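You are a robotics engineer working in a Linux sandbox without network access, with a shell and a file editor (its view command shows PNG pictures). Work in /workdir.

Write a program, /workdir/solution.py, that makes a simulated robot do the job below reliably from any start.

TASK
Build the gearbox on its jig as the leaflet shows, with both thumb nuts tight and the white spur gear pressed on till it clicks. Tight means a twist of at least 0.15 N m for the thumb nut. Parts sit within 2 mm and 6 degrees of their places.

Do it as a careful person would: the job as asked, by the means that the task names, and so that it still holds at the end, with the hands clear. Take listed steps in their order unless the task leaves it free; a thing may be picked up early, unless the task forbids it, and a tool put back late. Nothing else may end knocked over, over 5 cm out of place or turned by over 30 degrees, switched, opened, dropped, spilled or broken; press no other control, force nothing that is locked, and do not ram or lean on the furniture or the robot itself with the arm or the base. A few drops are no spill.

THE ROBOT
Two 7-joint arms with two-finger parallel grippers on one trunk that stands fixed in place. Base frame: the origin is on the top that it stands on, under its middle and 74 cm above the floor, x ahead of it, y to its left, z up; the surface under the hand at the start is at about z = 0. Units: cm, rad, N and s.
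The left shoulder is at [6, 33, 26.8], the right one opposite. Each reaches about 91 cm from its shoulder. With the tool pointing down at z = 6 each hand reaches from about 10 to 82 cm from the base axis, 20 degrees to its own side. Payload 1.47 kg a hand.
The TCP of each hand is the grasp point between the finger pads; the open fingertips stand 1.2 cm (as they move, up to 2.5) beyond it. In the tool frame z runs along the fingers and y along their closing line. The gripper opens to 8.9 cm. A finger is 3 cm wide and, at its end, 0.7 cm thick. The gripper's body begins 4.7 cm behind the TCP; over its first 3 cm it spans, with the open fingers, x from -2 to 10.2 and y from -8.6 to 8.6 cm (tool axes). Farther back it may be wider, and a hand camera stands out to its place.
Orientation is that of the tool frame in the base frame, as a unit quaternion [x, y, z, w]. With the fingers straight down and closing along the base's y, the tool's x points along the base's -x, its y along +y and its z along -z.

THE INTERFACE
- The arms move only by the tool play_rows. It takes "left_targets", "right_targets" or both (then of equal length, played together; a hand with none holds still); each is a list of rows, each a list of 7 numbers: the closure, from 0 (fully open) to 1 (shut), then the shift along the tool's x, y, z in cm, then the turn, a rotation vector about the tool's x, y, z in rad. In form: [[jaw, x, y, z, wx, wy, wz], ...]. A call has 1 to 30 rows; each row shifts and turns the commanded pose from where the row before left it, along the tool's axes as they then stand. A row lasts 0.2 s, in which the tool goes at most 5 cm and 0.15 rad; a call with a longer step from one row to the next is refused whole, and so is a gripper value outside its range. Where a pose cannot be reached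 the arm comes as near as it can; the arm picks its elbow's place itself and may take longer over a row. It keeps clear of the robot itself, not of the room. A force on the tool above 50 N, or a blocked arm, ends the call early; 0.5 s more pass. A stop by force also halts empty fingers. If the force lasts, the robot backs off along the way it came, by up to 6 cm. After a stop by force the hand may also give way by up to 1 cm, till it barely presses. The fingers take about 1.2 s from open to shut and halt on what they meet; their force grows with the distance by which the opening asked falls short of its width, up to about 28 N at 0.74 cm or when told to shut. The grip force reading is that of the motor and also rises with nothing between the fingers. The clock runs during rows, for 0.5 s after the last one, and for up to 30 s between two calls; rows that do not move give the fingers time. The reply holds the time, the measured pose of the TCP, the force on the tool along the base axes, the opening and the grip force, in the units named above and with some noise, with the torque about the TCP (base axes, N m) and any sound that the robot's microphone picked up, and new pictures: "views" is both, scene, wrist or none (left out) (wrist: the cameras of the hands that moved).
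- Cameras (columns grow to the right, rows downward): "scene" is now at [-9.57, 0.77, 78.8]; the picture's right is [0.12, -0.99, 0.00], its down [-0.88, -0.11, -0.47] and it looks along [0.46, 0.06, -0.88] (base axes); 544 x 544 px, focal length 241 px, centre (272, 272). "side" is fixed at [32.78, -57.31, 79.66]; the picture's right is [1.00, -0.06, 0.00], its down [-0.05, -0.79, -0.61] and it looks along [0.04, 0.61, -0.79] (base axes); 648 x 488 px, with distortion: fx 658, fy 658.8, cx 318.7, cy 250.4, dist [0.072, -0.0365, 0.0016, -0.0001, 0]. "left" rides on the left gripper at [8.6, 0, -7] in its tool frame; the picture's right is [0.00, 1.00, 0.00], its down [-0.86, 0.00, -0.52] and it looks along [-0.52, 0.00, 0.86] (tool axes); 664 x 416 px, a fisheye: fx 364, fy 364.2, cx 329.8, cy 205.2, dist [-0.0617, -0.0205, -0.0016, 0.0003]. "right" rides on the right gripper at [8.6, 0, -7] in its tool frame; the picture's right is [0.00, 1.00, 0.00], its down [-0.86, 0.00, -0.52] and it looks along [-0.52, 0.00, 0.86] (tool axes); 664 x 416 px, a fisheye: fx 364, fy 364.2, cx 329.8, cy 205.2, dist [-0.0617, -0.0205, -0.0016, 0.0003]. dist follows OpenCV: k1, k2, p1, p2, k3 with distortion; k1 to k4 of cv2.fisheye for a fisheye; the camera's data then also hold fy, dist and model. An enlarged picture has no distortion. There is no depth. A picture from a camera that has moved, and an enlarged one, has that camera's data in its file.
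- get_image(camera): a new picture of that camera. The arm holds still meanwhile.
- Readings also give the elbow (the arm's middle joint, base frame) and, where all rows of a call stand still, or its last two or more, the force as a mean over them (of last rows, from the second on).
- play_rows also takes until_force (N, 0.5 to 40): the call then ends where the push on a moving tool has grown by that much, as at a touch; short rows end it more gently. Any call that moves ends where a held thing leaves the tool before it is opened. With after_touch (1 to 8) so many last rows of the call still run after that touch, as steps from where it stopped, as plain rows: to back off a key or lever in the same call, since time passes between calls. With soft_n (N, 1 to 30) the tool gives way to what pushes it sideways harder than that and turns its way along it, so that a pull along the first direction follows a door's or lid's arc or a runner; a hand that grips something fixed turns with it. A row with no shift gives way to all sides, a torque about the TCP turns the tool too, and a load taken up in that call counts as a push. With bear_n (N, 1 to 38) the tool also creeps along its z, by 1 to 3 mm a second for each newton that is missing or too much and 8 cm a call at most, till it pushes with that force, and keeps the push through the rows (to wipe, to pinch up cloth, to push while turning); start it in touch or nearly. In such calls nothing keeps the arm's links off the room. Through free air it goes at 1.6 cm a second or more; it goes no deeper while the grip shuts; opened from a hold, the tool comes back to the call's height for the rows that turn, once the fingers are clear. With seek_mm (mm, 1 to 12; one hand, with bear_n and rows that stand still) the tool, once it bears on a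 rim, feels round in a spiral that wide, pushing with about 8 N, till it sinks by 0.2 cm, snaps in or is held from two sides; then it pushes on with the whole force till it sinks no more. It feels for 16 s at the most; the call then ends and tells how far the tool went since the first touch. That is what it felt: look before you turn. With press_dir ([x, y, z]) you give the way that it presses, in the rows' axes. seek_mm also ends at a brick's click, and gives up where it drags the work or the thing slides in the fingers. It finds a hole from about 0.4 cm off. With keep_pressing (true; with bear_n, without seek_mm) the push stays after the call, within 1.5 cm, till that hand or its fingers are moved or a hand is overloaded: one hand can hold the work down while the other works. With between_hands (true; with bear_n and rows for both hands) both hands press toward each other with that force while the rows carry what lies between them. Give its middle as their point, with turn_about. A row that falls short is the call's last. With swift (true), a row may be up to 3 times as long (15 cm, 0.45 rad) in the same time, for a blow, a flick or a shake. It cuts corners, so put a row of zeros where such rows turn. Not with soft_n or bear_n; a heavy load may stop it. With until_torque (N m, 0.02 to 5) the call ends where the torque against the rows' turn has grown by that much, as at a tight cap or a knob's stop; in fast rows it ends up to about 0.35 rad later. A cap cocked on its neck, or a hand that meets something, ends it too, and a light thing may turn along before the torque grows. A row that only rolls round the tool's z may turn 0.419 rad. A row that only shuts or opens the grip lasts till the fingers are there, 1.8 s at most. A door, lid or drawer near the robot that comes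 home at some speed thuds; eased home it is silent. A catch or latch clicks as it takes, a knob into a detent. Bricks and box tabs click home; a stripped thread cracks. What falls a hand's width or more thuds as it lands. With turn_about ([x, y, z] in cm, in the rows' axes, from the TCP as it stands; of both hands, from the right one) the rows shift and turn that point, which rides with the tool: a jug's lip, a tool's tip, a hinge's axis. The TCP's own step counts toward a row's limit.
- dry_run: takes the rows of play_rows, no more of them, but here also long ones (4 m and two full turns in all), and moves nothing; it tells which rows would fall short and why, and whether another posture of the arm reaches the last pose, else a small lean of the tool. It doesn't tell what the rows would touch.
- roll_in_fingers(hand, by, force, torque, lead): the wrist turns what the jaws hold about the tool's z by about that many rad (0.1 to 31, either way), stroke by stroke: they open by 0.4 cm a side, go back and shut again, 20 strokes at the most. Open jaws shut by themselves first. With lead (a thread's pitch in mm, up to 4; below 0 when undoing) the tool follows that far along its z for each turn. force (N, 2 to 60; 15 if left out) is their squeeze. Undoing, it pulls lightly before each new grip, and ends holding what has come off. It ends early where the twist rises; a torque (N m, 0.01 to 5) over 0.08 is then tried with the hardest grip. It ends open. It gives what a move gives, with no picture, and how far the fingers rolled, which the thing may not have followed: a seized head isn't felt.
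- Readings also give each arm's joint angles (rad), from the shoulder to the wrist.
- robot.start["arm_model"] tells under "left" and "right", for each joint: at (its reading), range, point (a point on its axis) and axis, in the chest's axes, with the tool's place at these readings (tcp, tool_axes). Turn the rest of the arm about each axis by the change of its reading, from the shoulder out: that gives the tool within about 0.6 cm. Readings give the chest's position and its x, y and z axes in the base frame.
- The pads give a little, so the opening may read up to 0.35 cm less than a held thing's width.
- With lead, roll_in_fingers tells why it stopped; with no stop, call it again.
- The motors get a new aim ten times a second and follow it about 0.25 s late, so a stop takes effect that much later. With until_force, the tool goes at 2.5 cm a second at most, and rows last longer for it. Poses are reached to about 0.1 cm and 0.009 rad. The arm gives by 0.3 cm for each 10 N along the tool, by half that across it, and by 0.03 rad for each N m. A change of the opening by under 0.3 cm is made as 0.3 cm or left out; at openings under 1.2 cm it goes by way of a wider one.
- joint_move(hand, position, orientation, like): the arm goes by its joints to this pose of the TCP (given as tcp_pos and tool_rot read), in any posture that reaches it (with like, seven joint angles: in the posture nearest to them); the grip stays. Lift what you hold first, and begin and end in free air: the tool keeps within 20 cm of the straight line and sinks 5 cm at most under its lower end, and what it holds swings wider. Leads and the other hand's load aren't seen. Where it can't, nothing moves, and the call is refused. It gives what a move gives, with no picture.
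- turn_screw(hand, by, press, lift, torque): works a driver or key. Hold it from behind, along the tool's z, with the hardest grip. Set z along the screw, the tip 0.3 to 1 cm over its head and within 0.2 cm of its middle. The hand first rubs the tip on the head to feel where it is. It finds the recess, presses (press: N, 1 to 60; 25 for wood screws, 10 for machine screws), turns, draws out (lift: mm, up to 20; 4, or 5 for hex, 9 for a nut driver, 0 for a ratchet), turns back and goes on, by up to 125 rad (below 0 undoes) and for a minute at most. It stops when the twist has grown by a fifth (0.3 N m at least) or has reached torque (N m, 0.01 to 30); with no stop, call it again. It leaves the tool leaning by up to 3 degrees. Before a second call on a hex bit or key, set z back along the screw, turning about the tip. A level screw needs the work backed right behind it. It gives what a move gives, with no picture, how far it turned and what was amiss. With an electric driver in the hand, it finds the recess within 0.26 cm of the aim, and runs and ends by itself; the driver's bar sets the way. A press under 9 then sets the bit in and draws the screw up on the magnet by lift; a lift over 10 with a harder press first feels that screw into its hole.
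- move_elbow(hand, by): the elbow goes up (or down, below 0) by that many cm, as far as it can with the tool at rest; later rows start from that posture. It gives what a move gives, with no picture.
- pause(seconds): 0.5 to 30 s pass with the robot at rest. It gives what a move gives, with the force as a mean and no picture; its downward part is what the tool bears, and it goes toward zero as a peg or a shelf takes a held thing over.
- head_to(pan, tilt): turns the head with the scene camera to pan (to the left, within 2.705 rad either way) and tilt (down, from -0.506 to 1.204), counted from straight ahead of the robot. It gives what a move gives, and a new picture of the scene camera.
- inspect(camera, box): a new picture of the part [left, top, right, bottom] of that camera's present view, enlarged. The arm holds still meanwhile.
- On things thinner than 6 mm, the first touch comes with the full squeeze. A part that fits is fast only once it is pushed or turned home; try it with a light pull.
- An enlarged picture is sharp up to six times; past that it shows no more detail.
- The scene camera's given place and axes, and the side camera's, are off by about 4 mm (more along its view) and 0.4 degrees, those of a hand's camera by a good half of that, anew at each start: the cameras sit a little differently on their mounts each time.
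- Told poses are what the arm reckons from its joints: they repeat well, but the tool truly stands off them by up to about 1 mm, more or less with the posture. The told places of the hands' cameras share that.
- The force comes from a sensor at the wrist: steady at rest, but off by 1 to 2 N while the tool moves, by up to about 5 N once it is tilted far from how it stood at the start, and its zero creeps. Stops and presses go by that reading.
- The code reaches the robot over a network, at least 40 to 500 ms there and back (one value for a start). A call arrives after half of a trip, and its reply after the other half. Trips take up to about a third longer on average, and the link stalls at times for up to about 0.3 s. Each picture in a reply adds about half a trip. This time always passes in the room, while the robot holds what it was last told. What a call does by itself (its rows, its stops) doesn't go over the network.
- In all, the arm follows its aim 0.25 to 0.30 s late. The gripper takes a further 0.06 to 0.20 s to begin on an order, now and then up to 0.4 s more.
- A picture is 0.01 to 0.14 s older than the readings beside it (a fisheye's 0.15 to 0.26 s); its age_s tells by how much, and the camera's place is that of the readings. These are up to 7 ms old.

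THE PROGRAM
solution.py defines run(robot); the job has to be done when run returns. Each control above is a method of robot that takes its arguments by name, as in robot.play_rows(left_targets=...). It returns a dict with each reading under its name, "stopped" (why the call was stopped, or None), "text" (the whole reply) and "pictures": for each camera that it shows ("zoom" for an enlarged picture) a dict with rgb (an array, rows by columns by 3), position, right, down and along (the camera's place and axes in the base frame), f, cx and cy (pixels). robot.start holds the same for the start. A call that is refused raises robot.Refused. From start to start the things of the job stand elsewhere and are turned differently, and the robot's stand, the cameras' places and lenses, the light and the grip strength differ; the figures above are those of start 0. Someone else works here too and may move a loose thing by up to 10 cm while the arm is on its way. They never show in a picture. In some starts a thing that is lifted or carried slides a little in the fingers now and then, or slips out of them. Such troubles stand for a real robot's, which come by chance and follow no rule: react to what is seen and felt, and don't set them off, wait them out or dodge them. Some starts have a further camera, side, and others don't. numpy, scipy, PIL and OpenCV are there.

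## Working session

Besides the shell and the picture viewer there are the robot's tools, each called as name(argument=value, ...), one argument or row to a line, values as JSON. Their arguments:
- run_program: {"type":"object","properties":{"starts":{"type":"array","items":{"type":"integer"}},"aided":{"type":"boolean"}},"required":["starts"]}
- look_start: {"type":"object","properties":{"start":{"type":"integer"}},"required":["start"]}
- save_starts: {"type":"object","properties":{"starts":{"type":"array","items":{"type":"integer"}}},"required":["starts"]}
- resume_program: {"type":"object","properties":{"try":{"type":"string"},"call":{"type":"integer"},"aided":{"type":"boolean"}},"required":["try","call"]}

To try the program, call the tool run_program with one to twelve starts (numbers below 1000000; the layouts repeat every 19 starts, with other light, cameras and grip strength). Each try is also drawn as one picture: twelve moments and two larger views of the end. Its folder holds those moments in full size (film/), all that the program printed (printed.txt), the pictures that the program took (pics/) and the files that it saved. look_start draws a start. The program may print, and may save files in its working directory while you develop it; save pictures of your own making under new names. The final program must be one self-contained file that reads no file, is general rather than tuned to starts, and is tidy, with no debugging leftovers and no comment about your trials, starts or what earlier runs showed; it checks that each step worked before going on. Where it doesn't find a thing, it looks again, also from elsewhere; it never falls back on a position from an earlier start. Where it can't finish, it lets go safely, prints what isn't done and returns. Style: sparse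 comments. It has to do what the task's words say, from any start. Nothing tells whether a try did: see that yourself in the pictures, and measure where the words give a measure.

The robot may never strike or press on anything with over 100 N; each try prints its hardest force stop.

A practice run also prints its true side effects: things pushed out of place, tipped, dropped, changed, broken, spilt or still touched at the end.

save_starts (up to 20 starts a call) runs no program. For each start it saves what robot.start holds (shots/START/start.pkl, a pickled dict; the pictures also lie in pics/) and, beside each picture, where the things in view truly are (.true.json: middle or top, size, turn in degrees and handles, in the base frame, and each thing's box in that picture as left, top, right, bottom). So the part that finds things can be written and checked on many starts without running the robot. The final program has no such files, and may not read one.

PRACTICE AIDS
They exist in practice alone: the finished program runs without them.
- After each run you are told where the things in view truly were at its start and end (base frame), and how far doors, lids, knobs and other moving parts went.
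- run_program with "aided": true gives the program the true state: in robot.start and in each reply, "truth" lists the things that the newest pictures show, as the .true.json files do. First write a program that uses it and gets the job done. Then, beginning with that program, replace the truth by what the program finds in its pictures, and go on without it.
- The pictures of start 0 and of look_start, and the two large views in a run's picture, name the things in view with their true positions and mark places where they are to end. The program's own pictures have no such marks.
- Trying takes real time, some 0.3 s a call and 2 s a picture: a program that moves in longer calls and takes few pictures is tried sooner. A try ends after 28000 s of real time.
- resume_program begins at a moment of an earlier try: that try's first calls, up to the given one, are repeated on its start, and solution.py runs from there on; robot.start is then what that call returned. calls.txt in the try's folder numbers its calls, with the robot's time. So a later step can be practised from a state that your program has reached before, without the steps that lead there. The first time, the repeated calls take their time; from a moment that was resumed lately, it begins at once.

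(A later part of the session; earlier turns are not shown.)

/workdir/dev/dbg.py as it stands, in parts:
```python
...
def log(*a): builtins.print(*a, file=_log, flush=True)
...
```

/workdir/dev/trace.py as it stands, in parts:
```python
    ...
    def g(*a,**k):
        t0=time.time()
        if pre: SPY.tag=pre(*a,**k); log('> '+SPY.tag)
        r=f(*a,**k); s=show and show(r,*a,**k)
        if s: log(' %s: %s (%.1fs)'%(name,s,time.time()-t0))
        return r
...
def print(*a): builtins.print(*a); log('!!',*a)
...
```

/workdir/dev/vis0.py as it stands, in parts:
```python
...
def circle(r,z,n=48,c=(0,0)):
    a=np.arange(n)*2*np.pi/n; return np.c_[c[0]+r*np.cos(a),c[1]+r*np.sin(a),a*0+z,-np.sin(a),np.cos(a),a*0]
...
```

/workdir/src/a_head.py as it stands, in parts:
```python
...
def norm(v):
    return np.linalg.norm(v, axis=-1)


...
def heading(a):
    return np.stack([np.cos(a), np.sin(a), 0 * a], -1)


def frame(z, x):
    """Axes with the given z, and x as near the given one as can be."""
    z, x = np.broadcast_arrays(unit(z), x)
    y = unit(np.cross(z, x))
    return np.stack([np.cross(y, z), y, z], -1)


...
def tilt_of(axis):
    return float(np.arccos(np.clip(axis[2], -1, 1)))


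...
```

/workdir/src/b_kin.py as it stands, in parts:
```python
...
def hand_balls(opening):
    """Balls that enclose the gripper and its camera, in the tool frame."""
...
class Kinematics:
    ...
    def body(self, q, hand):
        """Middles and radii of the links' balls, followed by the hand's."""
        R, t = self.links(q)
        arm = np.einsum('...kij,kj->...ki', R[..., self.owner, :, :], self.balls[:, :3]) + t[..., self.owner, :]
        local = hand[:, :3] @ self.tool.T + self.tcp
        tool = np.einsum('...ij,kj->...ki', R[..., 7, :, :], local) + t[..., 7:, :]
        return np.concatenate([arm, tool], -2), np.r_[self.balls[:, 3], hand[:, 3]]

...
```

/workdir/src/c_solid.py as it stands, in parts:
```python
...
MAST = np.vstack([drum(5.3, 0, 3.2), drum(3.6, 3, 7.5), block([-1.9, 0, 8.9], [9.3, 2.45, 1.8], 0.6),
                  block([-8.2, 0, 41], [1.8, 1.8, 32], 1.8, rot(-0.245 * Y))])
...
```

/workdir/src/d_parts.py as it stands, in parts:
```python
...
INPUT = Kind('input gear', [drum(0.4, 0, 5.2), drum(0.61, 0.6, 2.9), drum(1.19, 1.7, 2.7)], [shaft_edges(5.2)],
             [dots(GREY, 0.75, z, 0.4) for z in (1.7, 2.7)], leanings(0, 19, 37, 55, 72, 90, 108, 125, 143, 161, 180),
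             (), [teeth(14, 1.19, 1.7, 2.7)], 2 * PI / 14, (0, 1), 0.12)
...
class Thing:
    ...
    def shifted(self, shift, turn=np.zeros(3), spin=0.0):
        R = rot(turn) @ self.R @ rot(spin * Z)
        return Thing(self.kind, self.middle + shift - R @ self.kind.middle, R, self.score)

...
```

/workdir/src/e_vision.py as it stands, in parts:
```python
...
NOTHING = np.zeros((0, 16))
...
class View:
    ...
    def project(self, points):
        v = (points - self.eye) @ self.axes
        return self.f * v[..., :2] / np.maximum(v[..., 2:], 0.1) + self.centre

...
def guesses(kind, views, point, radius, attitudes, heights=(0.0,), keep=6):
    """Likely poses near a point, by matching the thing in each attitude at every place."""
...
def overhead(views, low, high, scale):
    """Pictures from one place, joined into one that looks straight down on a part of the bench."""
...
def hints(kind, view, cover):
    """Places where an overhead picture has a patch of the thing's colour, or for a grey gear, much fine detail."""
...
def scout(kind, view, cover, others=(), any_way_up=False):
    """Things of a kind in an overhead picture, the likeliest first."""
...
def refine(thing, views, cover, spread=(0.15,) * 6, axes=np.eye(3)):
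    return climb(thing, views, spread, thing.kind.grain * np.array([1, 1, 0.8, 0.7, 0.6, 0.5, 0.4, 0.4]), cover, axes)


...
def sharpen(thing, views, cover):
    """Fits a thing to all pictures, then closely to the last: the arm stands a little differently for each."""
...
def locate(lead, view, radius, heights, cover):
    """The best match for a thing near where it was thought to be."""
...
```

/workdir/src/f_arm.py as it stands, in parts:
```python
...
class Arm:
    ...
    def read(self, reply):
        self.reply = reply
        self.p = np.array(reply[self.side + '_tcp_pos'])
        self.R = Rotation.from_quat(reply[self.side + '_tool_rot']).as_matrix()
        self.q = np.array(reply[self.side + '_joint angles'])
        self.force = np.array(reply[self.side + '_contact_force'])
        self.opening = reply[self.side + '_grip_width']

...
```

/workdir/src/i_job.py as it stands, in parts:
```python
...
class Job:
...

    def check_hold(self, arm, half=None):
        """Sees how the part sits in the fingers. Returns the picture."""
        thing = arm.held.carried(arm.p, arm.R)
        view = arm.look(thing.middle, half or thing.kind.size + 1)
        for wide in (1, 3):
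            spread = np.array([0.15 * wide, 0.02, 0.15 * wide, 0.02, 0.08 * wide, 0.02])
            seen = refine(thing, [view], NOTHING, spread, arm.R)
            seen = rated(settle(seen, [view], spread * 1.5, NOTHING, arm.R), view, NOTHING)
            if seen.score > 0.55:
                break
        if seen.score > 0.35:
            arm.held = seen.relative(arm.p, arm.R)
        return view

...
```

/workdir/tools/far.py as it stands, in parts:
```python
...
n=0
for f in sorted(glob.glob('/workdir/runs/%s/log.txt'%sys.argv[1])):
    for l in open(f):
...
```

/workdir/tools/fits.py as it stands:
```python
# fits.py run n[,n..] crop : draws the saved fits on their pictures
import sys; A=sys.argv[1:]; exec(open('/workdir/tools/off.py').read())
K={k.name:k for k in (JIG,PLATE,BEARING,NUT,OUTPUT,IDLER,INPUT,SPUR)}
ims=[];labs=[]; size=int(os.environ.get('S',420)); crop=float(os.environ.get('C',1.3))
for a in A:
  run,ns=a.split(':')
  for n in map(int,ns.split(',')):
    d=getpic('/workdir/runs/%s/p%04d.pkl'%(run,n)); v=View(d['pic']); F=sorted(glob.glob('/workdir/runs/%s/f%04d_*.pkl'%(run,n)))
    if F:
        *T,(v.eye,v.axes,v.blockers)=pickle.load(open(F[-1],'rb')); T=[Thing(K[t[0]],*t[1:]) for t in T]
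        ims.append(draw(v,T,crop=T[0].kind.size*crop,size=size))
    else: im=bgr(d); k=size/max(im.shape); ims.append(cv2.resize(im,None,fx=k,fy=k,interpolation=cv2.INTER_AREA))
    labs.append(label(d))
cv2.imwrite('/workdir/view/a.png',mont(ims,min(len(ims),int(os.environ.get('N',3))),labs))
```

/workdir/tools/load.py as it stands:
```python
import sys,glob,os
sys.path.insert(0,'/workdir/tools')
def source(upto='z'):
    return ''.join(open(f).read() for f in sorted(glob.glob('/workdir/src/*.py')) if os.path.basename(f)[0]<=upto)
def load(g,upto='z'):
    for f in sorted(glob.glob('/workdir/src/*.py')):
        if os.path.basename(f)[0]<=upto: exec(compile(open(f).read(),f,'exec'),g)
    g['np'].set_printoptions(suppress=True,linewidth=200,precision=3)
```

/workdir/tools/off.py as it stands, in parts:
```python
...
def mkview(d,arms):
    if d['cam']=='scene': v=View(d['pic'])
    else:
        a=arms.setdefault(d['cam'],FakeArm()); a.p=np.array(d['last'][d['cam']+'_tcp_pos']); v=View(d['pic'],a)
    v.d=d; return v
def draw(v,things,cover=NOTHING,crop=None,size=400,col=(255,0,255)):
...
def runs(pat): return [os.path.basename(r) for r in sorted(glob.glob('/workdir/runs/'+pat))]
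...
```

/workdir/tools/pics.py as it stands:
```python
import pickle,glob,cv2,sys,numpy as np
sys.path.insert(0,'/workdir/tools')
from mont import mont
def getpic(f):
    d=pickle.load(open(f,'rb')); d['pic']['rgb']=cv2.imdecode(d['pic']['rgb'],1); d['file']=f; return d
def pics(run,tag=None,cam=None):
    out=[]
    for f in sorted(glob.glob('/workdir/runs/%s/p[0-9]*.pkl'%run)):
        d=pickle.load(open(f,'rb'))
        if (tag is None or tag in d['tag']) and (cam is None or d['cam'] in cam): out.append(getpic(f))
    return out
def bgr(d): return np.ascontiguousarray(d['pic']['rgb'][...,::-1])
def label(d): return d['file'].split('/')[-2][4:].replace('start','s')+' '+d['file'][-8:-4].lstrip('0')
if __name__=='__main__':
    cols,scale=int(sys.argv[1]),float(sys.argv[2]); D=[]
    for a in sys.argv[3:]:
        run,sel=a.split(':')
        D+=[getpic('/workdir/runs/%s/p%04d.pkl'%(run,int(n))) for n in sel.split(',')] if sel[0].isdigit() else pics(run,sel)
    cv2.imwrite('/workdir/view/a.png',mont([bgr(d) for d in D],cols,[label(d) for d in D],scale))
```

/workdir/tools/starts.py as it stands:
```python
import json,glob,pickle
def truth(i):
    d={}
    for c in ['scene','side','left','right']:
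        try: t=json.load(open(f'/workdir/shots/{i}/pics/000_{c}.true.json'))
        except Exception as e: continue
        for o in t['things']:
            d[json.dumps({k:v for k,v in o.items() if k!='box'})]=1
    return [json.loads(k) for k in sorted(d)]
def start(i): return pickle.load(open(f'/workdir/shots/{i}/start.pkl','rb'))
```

```bash
cd /workdir && cat > tools/holds.py <<'E'
import sys; A=sys.argv[1:]; exec(open('/workdir/tools/off.py').read())
import re
for run in runs(A[0]):
    L=open('/workdir/runs/%s/log.txt'%run).read().split('\n'); out=''
    for i,l in enumerate(L):
        if l.startswith('> close'): out+='\n'
        if 'check_hold' in l and 'TRUE' in l:
            n=int(re.findall(r'\[(\d+)\]',L[i-1])[0]); d=pickle.load(open('/workdir/runs/%s/p%04d.pkl'%(run,n),'rb')); c=d['cam']
            p=np.array(d['last'][c+'_tcp_pos']); R=Rotation.from_quat(d['last'][c+'_tool_rot']).as_matrix()
            nm=pickle.load(open(sorted(glob.glob('/workdir/runs/%s/f%04d_*'%(run,n)))[0],'rb'))[0][0]
            T=[o for o in d['truth'] if nm in o['name'] and 'board' not in o['name']]
            if not T: continue
            o=min(T,key=lambda o:norm(o['centre']-p)); e=np.array(re.findall(r'TRUE d\[(.*?)\]',l)[0].split(),float)@R
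            t=(o['centre']-p)@R
            out+=('%s %d '%(nm[:5],n) if out[-1:]=='\n' else '| ')+'%.1f,%.1f t%d e%.2f,%.2f '%(t[0],t[2],o['tilt'],e[0],e[2])
    print(run,re.sub('\n+','\n',out))
E
python3 tools/holds.py '017*' | cut -c1-200
```

```text
017_start0 
beari 39 -0.1,2.5 t0 e0.04,-0.03 | -0.0,2.5 t1 e-0.00,0.08 
beari 63 -0.0,2.4 t0 e0.02,0.01 | 0.0,2.4 t1 e0.00,0.03 
beari 87 0.8,2.4 t0 e0.06,0.05 | 0.8,2.4 t1 e0.11,-0.04 | 0.8,2.4 t1 e0.05,0.00 
outpu 115 -0.0,3.4 t0 e-0.04,0.03 | -0.0,3.4 t0 e-0.02,0.03 
idler 146 -0.3,3.3 t38 e-0.01,0.14 | -0.3,3.4 t0 e-0.03,0.05 
input 166 -0.0,3.2 t0 e-0.10,0.17 | -0.0,3.2 t1 e-0.12,0.16 | 0.0,3.2 t1 e-0.16,0.14 | 0.1,3.2 t1 e-0.26,0.23 | 0.1,3.2 t1 e-0.20,0.14 | -0.0,3.2 t1 e-0.06,0.09 | -0.0,3.3 t1 e-0.12,0.08 | -0.0,3.3 t1
top p 215 0.0,2.0 t0 e-0.05,0.14 | 0.0,2.2 t1 e-0.05,-0.03 
beari 237 0.8,2.5 t1 e-0.01,0.00 | 0.7,2.4 t1 e0.09,0.02 
beari 261 -0.1,2.5 t0 e0.04,-0.04 | -0.0,2.5 t1 e-0.03,-0.00 
beari 285 -0.1,2.4 t0 e0.08,0.04 | -0.1,2.5 t0 e0.07,0.03 | -0.1,2.4 t0 e0.03,0.06 
017_start1 
beari 39 -0.0,2.5 t0 e0.02,-0.05 | -0.1,2.4 t1 e0.05,0.03 
beari 66 -0.1,2.5 t0 e0.09,-0.06 | -0.2,2.5 t1 e0.16,-0.02 
beari 90 0.0,2.3 t0 e0.12,-0.05 | 0.0,2.3 t0 e0.13,-0.05 
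beari 107 -0.1,2.6 t0 e0.10,-0.13 | -0.1,2.4 t1 e0.04,0.02 
outpu 131 -0.0,3.4 t0 e-0.02,0.05 | -0.1,3.3 t0 e0.06,0.10 
idler 181 1.3,3.3 t33 e0.01,0.10 | 1.4,3.4 t0 e0.01,0.06 
input 203 0.0,3.0 t0 e-0.08,0.09 | 0.1,3.1 t1 e-0.33,0.37 
input 243 -0.0,3.1 t1 e-0.12,0.21 | -0.0,3.1 t1 e-0.21,0.32 
top p 287 -3.7,2.1 t0 e0.03,0.02 | -3.8,2.1 t1 e0.09,-0.03 
beari 307 0.1,2.5 t0 e0.02,-0.07 | -0.1,2.4 t1 e0.21,-0.09 
beari 330 -0.1,2.5 t0 e0.12,-0.08 | -0.1,2.4 t1 e0.07,-0.02 
beari 354 -0.1,2.6 t0 e0.07,-0.09 | -0.1,2.5 t1 e0.05,-0.06 
017_start12 
beari 42 -0.2,2.4 t1 e0.13,0.09 | -0.1,2.4 t1 e0.06,-0.02 
beari 66 -0.1,2.4 t0 e0.11,-0.02 | -0.1,2.4 t0 e0.11,0.01 
beari 90 -0.2,2.5 t0 e0.20,0.02 | -0.1,2.5 t1 e0.13,0.04 
outpu 115 0.6,3.3 t20 e-0.04,0.13 | 0.6,3.3 t0 e-0.02,0.04 
idler 134 -0.2,3.3 t38 e-0.05,0.12 | -0.2,3.3 t1 e-0.05,0.08 
input 156 -0.0,3.1 t0 e-0.12,0.25 | -0.0,3.2 t1 e-0.17,0.23 
spur  177 -0.0,2.4 t14 e-0.04,0.03 
top p 193 -0.1,2.1 t0 e0.04,0.02 | -0.1,2.2 t0 e0.08,-0.04 
beari 212 -0.2,2.4 t0 e0.21,-0.00 | -0.1,2.4 t1 e0.09,0.03 
beari 236 -0.1,2.5 t0 e0.16,-0.00 | 0.0,2.4 t1 e0.01,0.08 
beari 260 -0.0,2.5 t1 e0.07,-0.05 | -0.1,2.5 t1 e0.10,0.07 
thumb 284 -0.0,2.3 t0 e0.03,-0.01 | 0.0,2.2 t0 e0.01,0.08 
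thumb 313 -0.0,2.1 t0 e-0.03,0.09 | -0.1,2.2 t0 e-0.01,0.08 
spur  343 0.0,2.4 t0 e-0.05,0.06 | 0.0,2.4 t1 e-0.14,0.12 
017_start3 
beari 37 -0.0,2.4 t0 e-0.00,0.02 | -0.0,2.4 t1 e-0.02,0.03 
beari 61 0.0,2.3 t0 e-0.00,0.00 | -0.0,2.3 t1 e0.07,0.01 
beari 85 -0.0,2.5 t0 e-0.01,-0.02 | -0.0,2.4 t1 e-0.04,0.05 
outpu 110 0.0,3.3 t1 e-0.00,0.14 | 0.1,3.3 t0 e-0.03,0.05 
idler 129 0.1,3.3 t1 e-0.07,0.12 | 0.1,3.3 t0 e-0.04,0.09 
```

```bash
cd /workdir && n=$(grep -n "MOUNT input" runs/017_start3/log.txt | head -1 | cut -d: -f1); tools/lg 017_start3 $n | grep -v "jm \|recover" | cut -c1-150 | head -48; n=$(grep -n "MOUNT input" runs/017_start3/log.txt | head -1 | cut -d: -f1); grep "pic" runs/017_start3/log.txt | grep -i "take input" | awk '{print $1}' | tr -d '[]' | tr '\n' ','
```

```text
> MOUNT input gear
> take input[16.08 4.61 3.4] t0 s0.81
 plan_grasp: right 0.75 hold 0 open 2.2 direct 1 pitch 0.00 tilt 0.00
 pic140 locate: input[16.36 5.18 1.62] t62 s0.43 TRUE d[2.66 2.88 0.42] t90
 pic142 locate: input[16.75 4.86 0.85] t105 s0.49 TRUE d[3.05 2.56 -0.35] t90
> glance [16.08 4.61 3.4]
 pic144 absorb: gear [16,-19,0.6:1.46 32,-38,0.6:1.20] beari[20,22,0.6:1.47 18,-20,0.6:1.10] top p[33,-0,0.4:1.48] idler[] outpu[] spur [12,-16,2.0:0.
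!! input gear: the input gear is not where it was
 [145] t288 r [21.81 7.9 21.1] f [-0.7 -0.5 0.] w 1.75 
> MOUNT input gear
> survey
 pic150 pic151 pic152 pic153 pic154 pic155 pic156 pic157 pic158 pic159 absorb: gear [16,-19,0.6:1.46 32,-38,0.6:1.20] beari[20,22,0.6:1.47 18,-20,0.6:
 survey: err [0.01 -0.04 0.]
 pic162 locate: input[19.11 11.42 1.59] t73 s0.41 TRUE d[5.41 9.12 0.39] t90
 pic164 locate: input[18.65 11.91 1.67] t103 s0.40 TRUE d[4.95 9.61 0.47] t90
 pic166 locate: input[16.96 4.93 1.15] t110 s0.56 TRUE d[3.26 2.63 -0.05] t90
> take input[16.96 4.93 1.15] t110 s2.00
 plan_grasp: right inf
 plan_grasp: left inf
 pic168 locate: input[17.07 5.31 1.47] t110 s0.56 TRUE d[3.37 3.01 0.27] t90
 plan_grasp: right inf
 plan_grasp: left inf
!! input gear: the input gear cannot be grasped where it lies
 [169] t347 r [17.6 6.05 10.32] f [-0.6 -0.4 -0.1] w 1.75 
> MOUNT input gear
> take input[17.07 5.31 1.47] t110 s2.00
 plan_grasp: right inf
 plan_grasp: left inf
 pic171 locate: input[16.96 5.18 1.22] t110 s0.53 TRUE d[3.26 2.88 0.02] t90
 plan_grasp: right inf
 plan_grasp: left inf
!! input gear: the input gear cannot be grasped where it lies
 [172] t355 r [17.68 6.49 10.67] f [-0.6 -0.1 -0.4] w 1.75 
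> MOUNT input gear
> take input[16.96 5.18 1.22] t110 s2.00
 plan_grasp: right inf
 plan_grasp: left inf
 pic174 locate: input[16.89 5.17 1.06] t110 s0.51 TRUE d[3.19 2.87 -0.14] t90
 plan_grasp: right inf
 plan_grasp: left inf
!! input gear: the input gear cannot be grasped where it lies
 [175] t365 r [17.62 6.38 10.42] f [-0.4 -0.1 -0.3] w 1.75 
> MOUNT input gear
> take input[16.89 5.17 1.06] t110 s2.00
 plan_grasp: right inf
 plan_grasp: left inf
 pic177 locate: input[16.85 5.09 0.97] t110 s0.51 TRUE d[3.15 2.79 -0.23] t90
 plan_grasp: right inf
140,142,168,171,174,177,180,182,185,188,
```

```bash
cd /workdir && cat > tools/track.py <<'E'
import sys,glob,pickle
run,name=sys.argv[1:3]; last=None
for f in sorted(glob.glob('/workdir/runs/%s/p[0-9]*.pkl'%run)):
    d=pickle.load(open(f,'rb')); T=sorted((o['centre'],o['tilt']) for o in d['truth'] or [] if name in o['name'] and 'board' not in o['name'])
    if T and T!=last: print(f[-8:-4],'t',d['last']['time'],d['tag'][:24],T); last=T
E
python3 tools/track.py 017_start3 input; S=520 C=2.6 python3 tools/fits.py 017_start3:140,166,168
```

```text
0004 t 7.9  [([16.1, 4.5, 3.4], 0)]
0099 t 181.7 in_place bearing [([13.7, 2.3, 1.2], 90)]
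```

View /workdir/view/a.png

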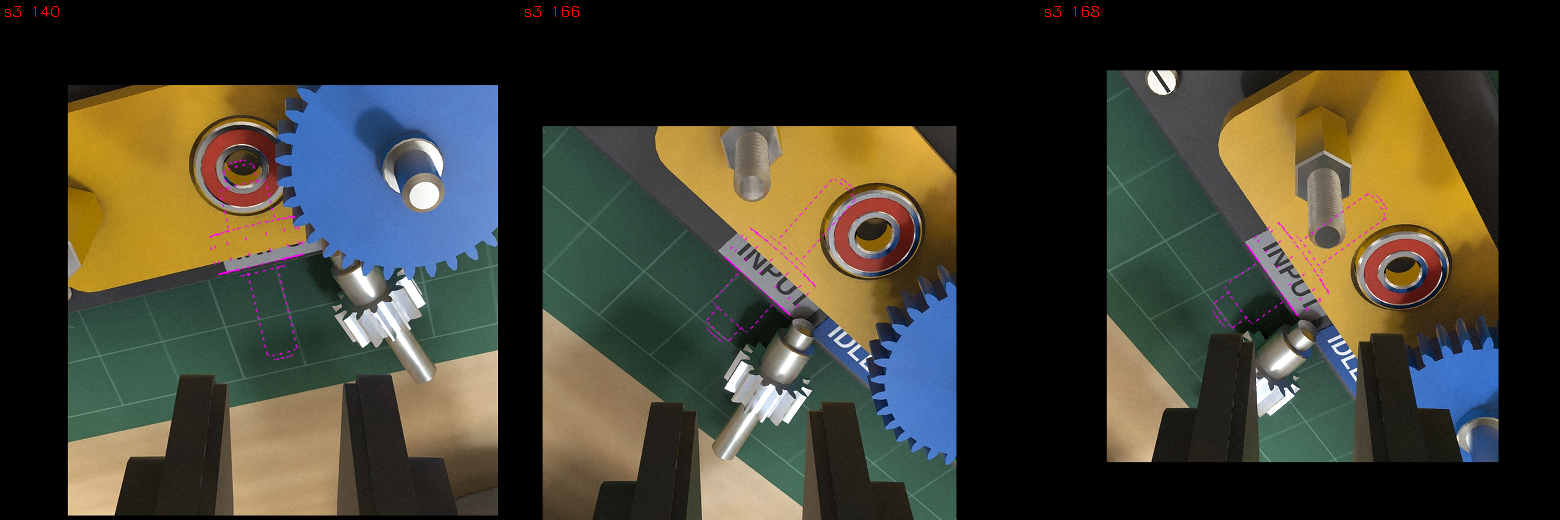

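```bash
cd /workdir && tools/lg 017_start3 | grep -n "pic85\|pic99" | cut -c1-20; tools/lg 017_start3 | sed -n '/pic85/,/pic99/p' | cut -c1-130; grep absorb runs/017_start3/log.txt | sed -E 's/.*(input\[[^]]*\]).*/\1/'; cat dev/t_survey.py | head -40
```

```text
108: pic85 check_hol
127: pic99 assembly:
 pic85 check_hold: in tool [-0.06 -0.03 2.81] axis [0.02 0.01 -1.] s0.75 TRUE d[-0.01 0.01 0.02] t0
 [86] t164 jm r [22.45 13.15 11.85]
 [87] t165 jm r [19.48 4.64 12.21]
 [88] t168 r [19.44 4.64 6.92] f [-0.5 -0.2 -0.7] w 2.2 {uf5}
 pic89 check_hold: in tool [-0.07 -0.03 2.82] axis [0.02 0.01 -1.] s0.82 TRUE d[0.03 0.05 -0.05] t1
 assembly: d [0.02 -0.06 -0.01] yaw 0.0001
 line_up: goal [19.5 4.58 5.21]
 [90] t169 r [19.47 4.57 6.32] f [-0.3 -0.3 -0.3] w 2.2 {uf5}
 [91] t172 r [19.46 4.6 5.5] f [-0.2 -0.5 0.4] w 2.2 {uf3.5} STOP11
 insert: True
 [92] t173 r [19.46 4.59 5.49] f [-0.4 -0.3 -0.2] w 3.18 
 [93] t174 r [19.46 4.56 6.95] f [-0.6 -0.1 -0.4] w 3.18 
 [94] t175 r [19.47 4.59 6.61] f [-0.4 0.3 -0.6] w 3.18 {uf5}
 [95] t176 r [19.47 4.59 6.61] f [-0.2 0.4 -0.5] w 1.29 
 [96] t179 r [19.47 4.64 5.63] f [-0.6 -0.4 0.1] w 1.29 {uf5} STOP12
 press_bearing: True
 [97] t181 r [19.44 4.62 7.13] f [0. -0.2 -0.6] w 1.29 
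 [98] t182 r [19.51 4.61 12.52] f [-0.2 -0.3 -0.4] w 1.29 
> in_place bearing
 pic99 assembly: d [0.01 -0.04 -0.] yaw 0.0006
input[16,5,3.4:0.81 13,-15,3.7:0.63]
input[21,12,3.2:0.63 13,-15,3.7:0.63]
input[19,10,5.3:0.66 15,5,2.6:0.64]
exec(open('/workdir/tools/off.py').read())
from starts import start,truth
KINDS={'gear block':BLOCK,'bearing board':BOARD,'top plate':PLATE,'idler gear':IDLER,'output gear':OUTPUT,'spur gear':SPUR,'gearbox bearing':BEARING,'thumb nut':NUT,'input gear':INPUT}
ims=[]
class R0: pass
for run in runs(sys.argv[1]):
    D=pics(run,'wide')+pics(run,'tile')
    if not D: continue
    V=[mkview(d,{}) for d in D]; J=np.r_[JIGS[layout(run)],0]; st=start(layout(run))
    B=[Kinematics(st['arm_model'][s],np.array(st['chest position'])).body(np.array(D[0]['last'][s+'_joint angles']),hand_balls(8)) for s in('left','right')]
    V[0].blockers=[np.concatenate(v) for v in zip(*B)]; V[0].blockers[1]=V[0].blockers[1]-0.7
    t0=time.time(); w=overhead(V[:1],[0,-60],[70,70],4); G=scout(JIG,w,MAST); jig=G[0]
    if 0: print(run,'jig',jig.p-J,rotvec(jig.R)[2].round(2),np.round([g.score for g in G[:3]],2),'%.1f'%(time.time()-t0))
    L=[climb(Thing(LEAFLET,jig.p+[22,y,0]),V[:1],[3,7,0,0,0,.08],[2.5,2.5,2,1.5,1.2,1,.8,.6,.5,.5],tries=400) for y in(0,-64)]
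    if 0: print('   leaflets',[(np.round(l.p-J,1),rotvec(l.R)[2].round(2),round(l.score,2)) for l in L],[np.round(o['centre']-J-[9.65,0,0],1) for o in truth(layout(run)) if o['name']=='gearbox leaflet'])
    top=overhead(V,J+[-30,-38,0],J+[30,38,0],16)
    T={json.dumps(o['centre']):o for d in D for o in d['truth']} if (json:=__import__('json')) else 0
    cover=np.vstack([MAST]+[l.solids() for l in L]); found=[jig]+L; out=[]
    for name,kind in KINDS.items():
        t0=time.time(); G=scout(kind,top,cover,found); tr=[o for o in T.values() if o['name']==name]
        ok=[any(norm((g.middle-o['centre']-(jig.p-J))[:2])<1.3 for o in tr) for g in G]
        (out if kind.round else []).append('%s %s|%s(%d)%.0s'%(name[:3],' '.join(['%.2f'%g.score for g,k in zip(G,ok) if k][-2:]),' '.join(['%.2f'%g.score+(str(np.round(g.middle-J)[:2].astype(int))+'t%.0f'%np.degrees(tilt_of(g.axis)) if kind.round else '') for g,k in zip(G,ok) if not k][:1]),len(tr),time.time()-t0))
        found+=G[:max(1,len(tr))]
        if kind is INPUT:
            H=hints(kind,top,cover); dd=norm((H-tr[0]['centre'])[:,:2]); out.append('hint %d/%d d%.1f %.0fs'%(dd.argmin(),len(H),dd.min(),time.time()-t0))
    print(run[9:]+' '+'; '.join(out)); ims.append(cv2.resize(draw(top,found),None,fx=.5,fy=.5,interpolation=cv2.INTER_AREA))
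cv2.imwrite('/workdir/view/a.png',mont(ims,3))
```

```bash
cd /workdir && cat > /tmp/t3.py <<'E'
exec(open('/workdir/tools/off.py').read())
run='017_start3'; P=np.array([13.7,2.3,1.2]); ims=[]
for ns in ([144],range(150,160)):
    V=[mkview(getpic('/workdir/runs/%s/p%04d.pkl'%(run,n)),{}) for n in ns]
    top=overhead(V,P-17,P+17,16); H=hints(INPUT,top,MAST); dd=norm((H-P)[:,:2]); print('hint',dd.argmin(),len(H),dd.min())
    G=scout(INPUT,top,MAST,(),True); print([(np.round(g.middle,1),round(np.degrees(tilt_of(g.axis))),round(g.score,2)) for g in G[:6]])
    t=refine(Thing(INPUT,np.zeros(3),frame(heading(np.array(np.radians(195))),Z)).shifted(P-frame(heading(np.array(np.radians(195))),Z)@INPUT.middle),[top],NOTHING,[.3]*6); print('true',t.middle,t.axis,t.score)
    im=draw(top,G[:4]); ims.append(im)
    for h in H[:40]: cv2.circle(im,tuple(top.project(h).astype(int).tolist()),3,(0,0,255),-1)
cv2.imwrite('/workdir/view/a.png',cv2.resize(np.hstack(ims),None,fx=1.4,fy=1.4))
v=mkview(getpic('/workdir/runs/%s/p0140.pkl'%run),{}); t=locate(Thing(INPUT,P-INPUT.middle),v,2.2,(0,1.5),NOTHING); print(t.middle,t.axis,t.score)
v=mkview(getpic('/workdir/runs/%s/p0166.pkl'%run),{}); t=locate(Thing(INPUT,P-INPUT.middle),v,2.2,(0,1.5),NOTHING); print(t.middle,t.axis,t.score)
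E
python3 /tmp/t3.py
```

```text
hint 19 61 1.2732852859252215
[(array([20.9, 17.5,  1.3]), 106, np.float64(0.62)), (array([20.4, 11.6,  1.1]), 91, np.float64(0.62)), (array([ 3.5, -9.9,  2.2]), 39, np.float64(0.6)), (array([17.8, 17.4,  1.4]), 75, np.float64(0.59)), (array([ 0.4, -9.4,  1.1]), 100, np.float64(0.59)), (array([22.4,  2.1,  1.6]), 76, np.float64(0.58))]
true [13.464  2.379  1.354] [-0.841 -0.328 -0.431] 0.4852622944956543
hint 0 63 2.319411987084561
[(array([15.9,  4.6,  1.3]), 109, np.float64(0.62)), (array([20.2, 10.8,  1.3]), 98, np.float64(0.62)), (array([14.3, 17.3,  1.2]), 110, np.float64(0.6)), (array([7. , 2.8, 1.2]), 88, np.float64(0.6)), (array([15.8, 17.6,  2.6]), 21, np.float64(0.59)), (array([15.8, -7.2,  1.1]), 108, np.float64(0.59))]
true [13.714  2.563  1.303] [-0.909 -0.323 -0.265] 0.5939862332709814
[14.483  2.127  2.52 ] [ 0.116 -0.991 -0.066] 0.3552037149830588
[12.871  2.853  1.303] [-0.233  0.901 -0.366] 0.36751448559000033
```

View /workdir/view/a.png

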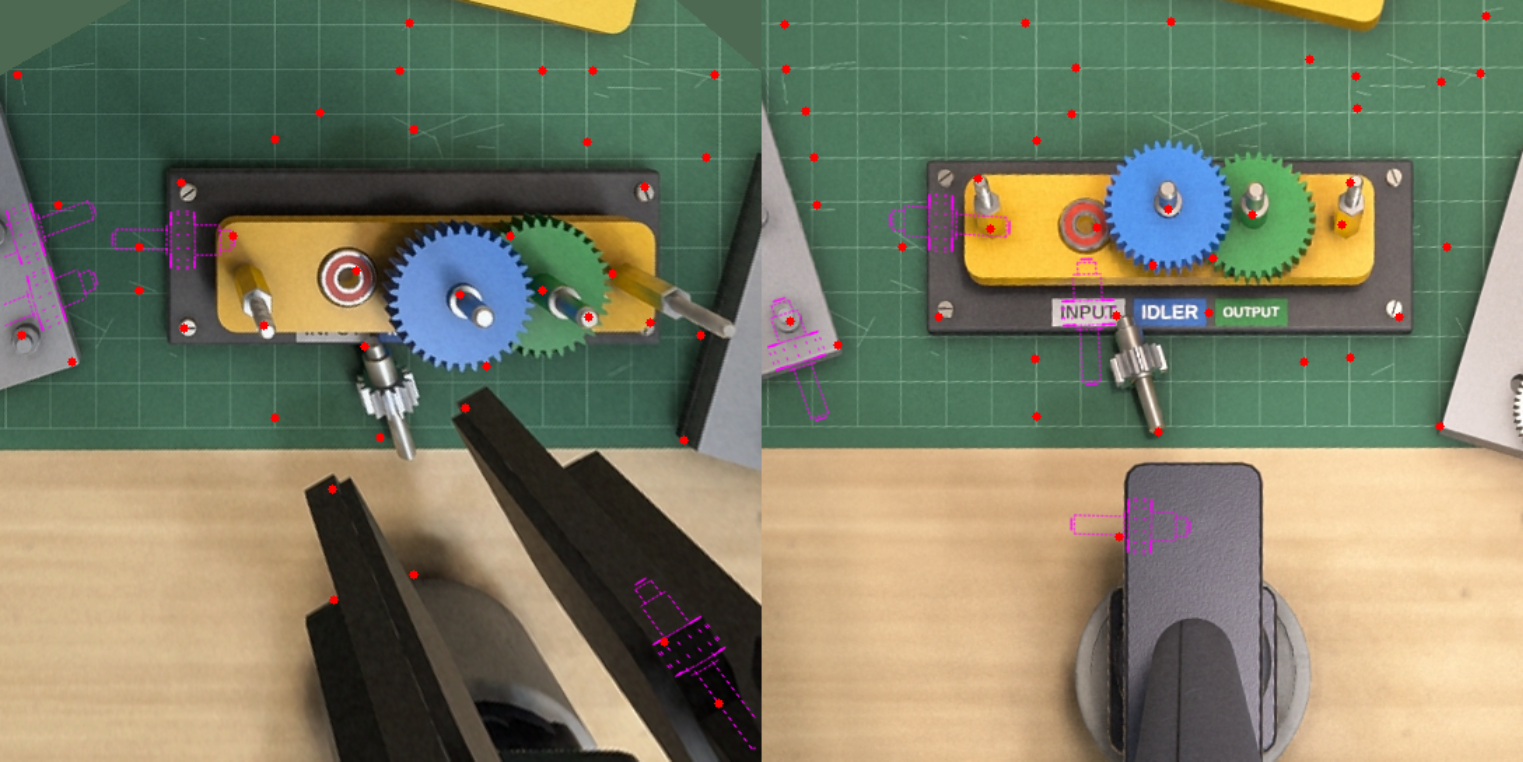

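```bash
cd /workdir && cat > /tmp/t3.py <<'E'
exec(open('/workdir/tools/off.py').read())
run='017_start3'; P=np.array([13.7,2.3,1.2]); ims=[]
R=frame(heading(np.array(np.radians(196))),Z); T=Thing(INPUT,P-R@INPUT.middle,R)
for n in (140,142,166):
    v=mkview(getpic('/workdir/runs/%s/p%04d.pkl'%(run,n)),{}); v.eye,v.axes,v.blockers=pickle.load(open(glob.glob('/workdir/runs/%s/f%04d_*'%(run,n))[0],'rb'))[-1]
    t=refine(T,[v],NOTHING); s=sharpen(t,[v],NOTHING); print(t.middle,t.axis,t.score,s.middle,s.axis,s.score)
    G=guesses(INPUT,[v],P,2.2,INPUT.attitudes,(0,1.5),6); print('  ',[(np.round(g.middle,1).tolist(),np.round(g.axis,1).tolist(),round(float(g.score),2)) for g in G[:3]])
    ims.append(draw(v,[s],crop=3,size=520))
cv2.imwrite('/workdir/view/a.png',np.hstack(ims))
E
python3 /tmp/t3.py
```

```text
[13.312  2.46   1.216] [-0.871 -0.428  0.242] 0.21189603946209332 [13.306  2.46   1.18 ] [-0.853 -0.438  0.283] 0.19058306760551638
   [([13.2, 2.1, 1.2], [0.0, -1.0, 0.0], 0.33), ([14.4, 2.3, 2.1], [0.0, -1.0, 0.0], 0.32), ([12.3, 2.9, 1.2], [-0.3, 1.0, 0.0], 0.32)]
[13.377  2.062  1.597] [-0.955  0.014  0.297] 0.28503124602882574 [13.323  1.972  1.565] [-0.937  0.005  0.349] 0.23664659514610584
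   [([13.7, 2.6, 1.4], [0.6, -0.8, 0.3], 0.33), ([14.4, 3.6, 3.0], [0.6, -0.8, 0.3], 0.33), ([14.7, 1.7, 1.4], [0.0, -1.0, 0.3], 0.32)]
[13.332  1.984  1.352] [-0.95   0.066  0.306] 0.2828699181867138 [13.263  1.864  1.217] [-0.934  0.044  0.355] 0.2573501958177804
   [([12.3, 2.9, 1.2], [-0.5, 0.8, -0.3], 0.34), ([13.3, 3.7, 2.6], [-0.5, 0.8, -0.3], 0.33), ([14.1, 3.6, 1.9], [-0.3, 0.8, -0.6], 0.32)]
```

View /workdir/view/a.png

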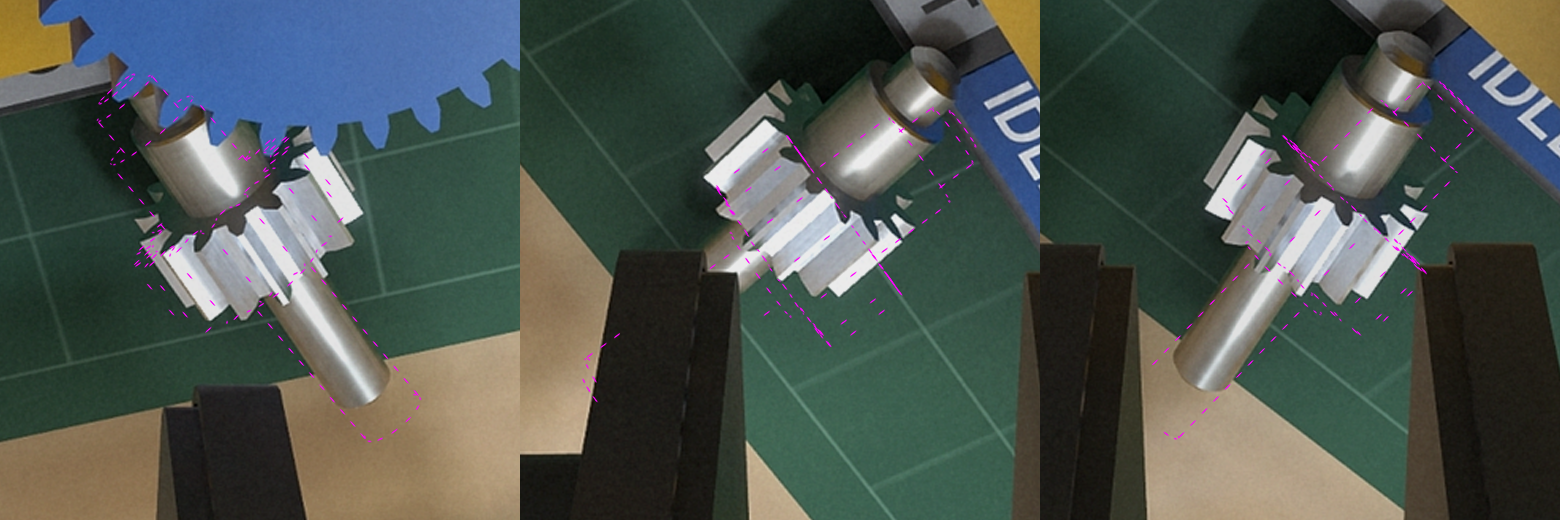

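```bash
cd /workdir && cat > tools/selfc.py <<'E'
import sys; A=sys.argv[1:]; exec(open('/workdir/tools/off.py').read())
from starts import start
import re
st=start(0); K={s[0]:Kinematics(st['arm_model'][s],np.array(st['chest position'])) for s in('left','right')}
park=np.array([0,-0.9,0,1.45,0,2,0]); out=[]
for run in runs(A[0]):
    L=open('/workdir/runs/%s/log.txt'%run).read().split('\n'); h='l'; W={'l':8.88,'r':8.88}; Q={'l':park,'r':park}
    for i,l in enumerate(L):
        m=re.search(r' (play_|roll_) ([lr]) .* w ([\d.]+)',l)
        if m: W[m[2]]=float(m[3]); h=m[2]
        V=[np.array(x.split(),float) for x in re.findall(r'\[([-0-9. e]+)\]',l)] if ' jm ' in l or 'REFUSED' in l else []; V=[a for a in V if len(a)==7]
        if not V: continue
        if ' jm ' in l: h=l.split(' jm ')[1][0]; Q[h]=V[0]
        k=K[h]; hand=hand_balls(W[h]); C,r=k.body(V[0],hand); own=np.r_[k.owner,[7]*len(hand)]
        D=norm(C[:,None]-C)-r[:,None]-r; ok=(own[:,None]+4<=own)&(own[:,None]<4)|(own[:,None]==4)&(own==7)
        a,b=np.unravel_index(np.where(ok,D,99).argmin(),D.shape); o='r' if h=='l' else 'l'
        C2,r2=K[o].body(Q[o],hand_balls(8.8)); D2=(norm(C[:,None]-C2)-r[:,None]-r2); a2,b2=np.unravel_index(D2.argmin(),D2.shape)
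        d57=np.where((own[:,None]==5)&(own==7),D,99).min(); d35=np.where((own[:,None]==2)&(own==5),D,99).min()
        out.append((min(D[a,b],D2.min()),'%s %s %s self %.1f (%d,%d:%d) other %.1f (%d:%d,%d) 5-7 %.1f 2-5 %.1f q %s'%(run[4:],h,'REF' if 'REF' in l else 'ok ',D[a,b],own[a],own[b],b-len(k.owner),D2.min(),own[a2],a2-len(k.owner),b2,d57,d35,np.round(V[0],2))))
seen=set(); n=0
for c,s in sorted(out):
    if s not in seen and ('REF' in s or n<22): print(s); n+='ok ' in s
    seen.add(s)
E
python3 tools/selfc.py '01[237]*'
```

```text
start1 r ok  self 18.9 (4,7:0) other -0.1 (6:-3,39) 5-7 5.9 2-5 26.7 q [ 1.26  0.94  0.22  0.76 -0.18  1.46 -0.94]
start0 l ok  self 0.2 (2,7:6) other 37.3 (7:7,8) 5-7 6.3 2-5 7.6 q [-0.29 -0.59  0.59  2.71 -2.75 -0.98  0.52]
start1 l REF self 0.3 (1,7:8) other 35.0 (5:-5,8) 5-7 6.2 2-5 6.6 q [ 2.   -0.86 -1.    2.96  2.41 -1.11 -2.45]
start2 r ok  self 19.3 (4,7:8) other 0.9 (7:8,6) 5-7 6.4 2-5 26.7 q [ 1.34  1.14  0.2   0.65 -0.18  1.36  0.41]
start0 l ok  self 1.1 (2,7:1) other 37.5 (7:7,8) 5-7 6.3 2-5 6.6 q [-0.3  -0.52  0.64  2.75 -2.73 -0.86  0.52]
start0 l ok  self 1.1 (2,6:-1) other 38.2 (7:7,8) 5-7 6.3 2-5 5.6 q [-0.32 -0.41  0.69  2.79 -2.73 -0.72  0.54]
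start1 l ok  self 1.1 (2,7:1) other 29.2 (4:-9,10) 5-7 5.8 2-5 1.3 q [-0.33 -1.37  1.15  2.89  0.57  1.72 -1.16]
start1 l ok  self 1.1 (2,7:1) other 29.2 (4:-9,10) 5-7 5.8 2-5 1.3 q [-0.33 -1.37  1.15  2.89  0.57  1.72 -1.15]
start1 r ok  self 22.5 (4,7:0) other 1.2 (7:8,8) 5-7 6.0 2-5 17.8 q [ 1.68  0.28  0.04  2.15 -0.91  0.83 -2.24]
start2 r ok  self 20.3 (4,7:1) other 1.3 (7:1,6) 5-7 5.7 2-5 26.5 q [ 1.34  0.98  0.1   0.94 -0.09  1.23  1.96]
start1 r ok  self 20.1 (4,7:5) other 1.4 (6:-3,59) 5-7 5.9 2-5 24.8 q [ 0.94  0.68  0.54  1.36 -0.35  1.2  -2.68]
start4 r ok  self 22.4 (4,7:1) other 1.4 (6:-1,8) 5-7 5.7 2-5 19.8 q [ 1.17  0.38  0.23  1.97 -0.12  0.81  2.  ]
start0 l ok  self 1.5 (2,6:-1) other 35.4 (7:7,8) 5-7 5.7 2-5 5.7 q [-0.4  -0.48  0.78  2.75 -2.67 -0.79  1.8 ]
start4 l ok  self 22.3 (4,7:0) other 1.5 (6:-1,8) 5-7 5.7 2-5 18.5 q [ 1.01  0.28  0.43  2.07 -0.17  0.83  1.81]
start1 r REF self 23.0 (4,7:5) other 1.5 (7:8,6) 5-7 6.0 2-5 22.6 q [1.18 0.59 0.22 1.68 0.01 0.73 2.4 ]
start16 r ok  self 21.5 (4,7:5) other 1.6 (7:8,9) 5-7 6.1 2-5 17.7 q [ 1.48 -0.    0.11  2.16  0.    0.98  2.64]
start16 l ok  self 20.3 (1,5:-7) other 1.6 (7:9,8) 5-7 6.2 2-5 13.6 q [1.12 0.03 0.41 2.42 0.25 0.37 2.61]
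start3 l ok  self 22.4 (4,7:0) other 1.7 (6:-1,8) 5-7 5.7 2-5 18.1 q [ 0.98  0.27  0.46  2.09 -0.16  0.81  1.8 ]
start8 r ok  self 1.9 (1,7:1) other 42.3 (5:-5,8) 5-7 6.4 2-5 8.3 q [ 0.89 -0.59 -0.55  2.85  2.74 -0.85 -0.35]
start4 r ok  self 21.6 (1,5:-8) other 1.9 (7:9,8) 5-7 6.1 2-5 15.1 q [1.16 0.09 0.28 2.35 0.29 0.39 2.5 ]
start1 l REF self 2.1 (0,7:29) other 32.2 (6:-3,8) 5-7 6.3 2-5 6.7 q [ 1.76 -0.97 -0.95  2.96 -0.7   1.67  0.25]
start1 l REF self 2.1 (0,7:29) other 32.8 (6:-3,8) 5-7 6.3 2-5 7.3 q [ 1.74 -1.04 -0.85  2.92 -0.62  1.78  0.24]
start11 r ok  self 2.1 (1,5:-6) other 39.2 (7:8,8) 5-7 5.8 2-5 2.4 q [ 0.32 -1.07  0.38  3.11  0.37  1.09  2.16]
start2 r ok  self 21.9 (4,7:1) other 2.2 (6:-2,8) 5-7 5.9 2-5 16.9 q [ 1.12  0.22  0.43  2.19 -0.09  0.96  1.05]
start16 r ok  self 21.0 (4,7:5) other 2.2 (7:26,9) 5-7 6.1 2-5 18.5 q [ 1.54 -0.09  0.2   2.09  0.08  1.09  2.56]
start1 l ok  self 2.3 (2,7:8) other 32.4 (4:-9,10) 5-7 6.0 2-5 2.0 q [-0.51 -1.19  0.95  2.91  0.64  1.58 -0.81]
start1 l REF self 2.3 (0,7:29) other 32.3 (6:-3,8) 5-7 6.1 2-5 8.0 q [ 2.14 -1.7  -1.28  2.87 -0.92  2.25  0.75]
start1 l REF self 2.4 (0,7:29) other 35.1 (6:-3,8) 5-7 6.2 2-5 2.5 q [ 0.17 -0.72  0.68  2.98  0.18  1.34 -0.55]
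start1 l REF self 2.5 (2,7:8) other 28.8 (4:-9,10) 5-7 5.8 2-5 0.3 q [-0.33 -1.35  1.28  2.92  0.7   1.67 -1.15]
start1 l REF self 2.7 (0,7:29) other 35.1 (6:-3,8) 5-7 6.3 2-5 6.5 q [ 0.97 -0.6  -0.25  2.97 -0.28  1.36 -0.1 ]
start0 l REF self 11.3 (2,6:-3) other 26.0 (7:7,8) 5-7 5.7 2-5 6.5 q [ 0.25 -0.51  0.49  2.82 -1.24 -0.06 -1.12]
start0 l REF self 11.9 (2,6:-3) other 24.8 (7:7,8) 5-7 5.7 2-5 7.0 q [ 0.26 -0.54  0.46  2.8  -1.25 -0.12 -1.12]
start0 l REF self 12.7 (2,6:-3) other 25.7 (7:7,8) 5-7 5.7 2-5 7.4 q [ 0.26 -0.59  0.45  2.78 -1.25 -0.05 -1.12]
start0 l REF self 14.1 (1,5:-8) other 29.1 (7:7,8) 5-7 6.2 2-5 8.0 q [ 0.06 -0.41  0.51  2.72 -1.27  0.07 -0.47]
```

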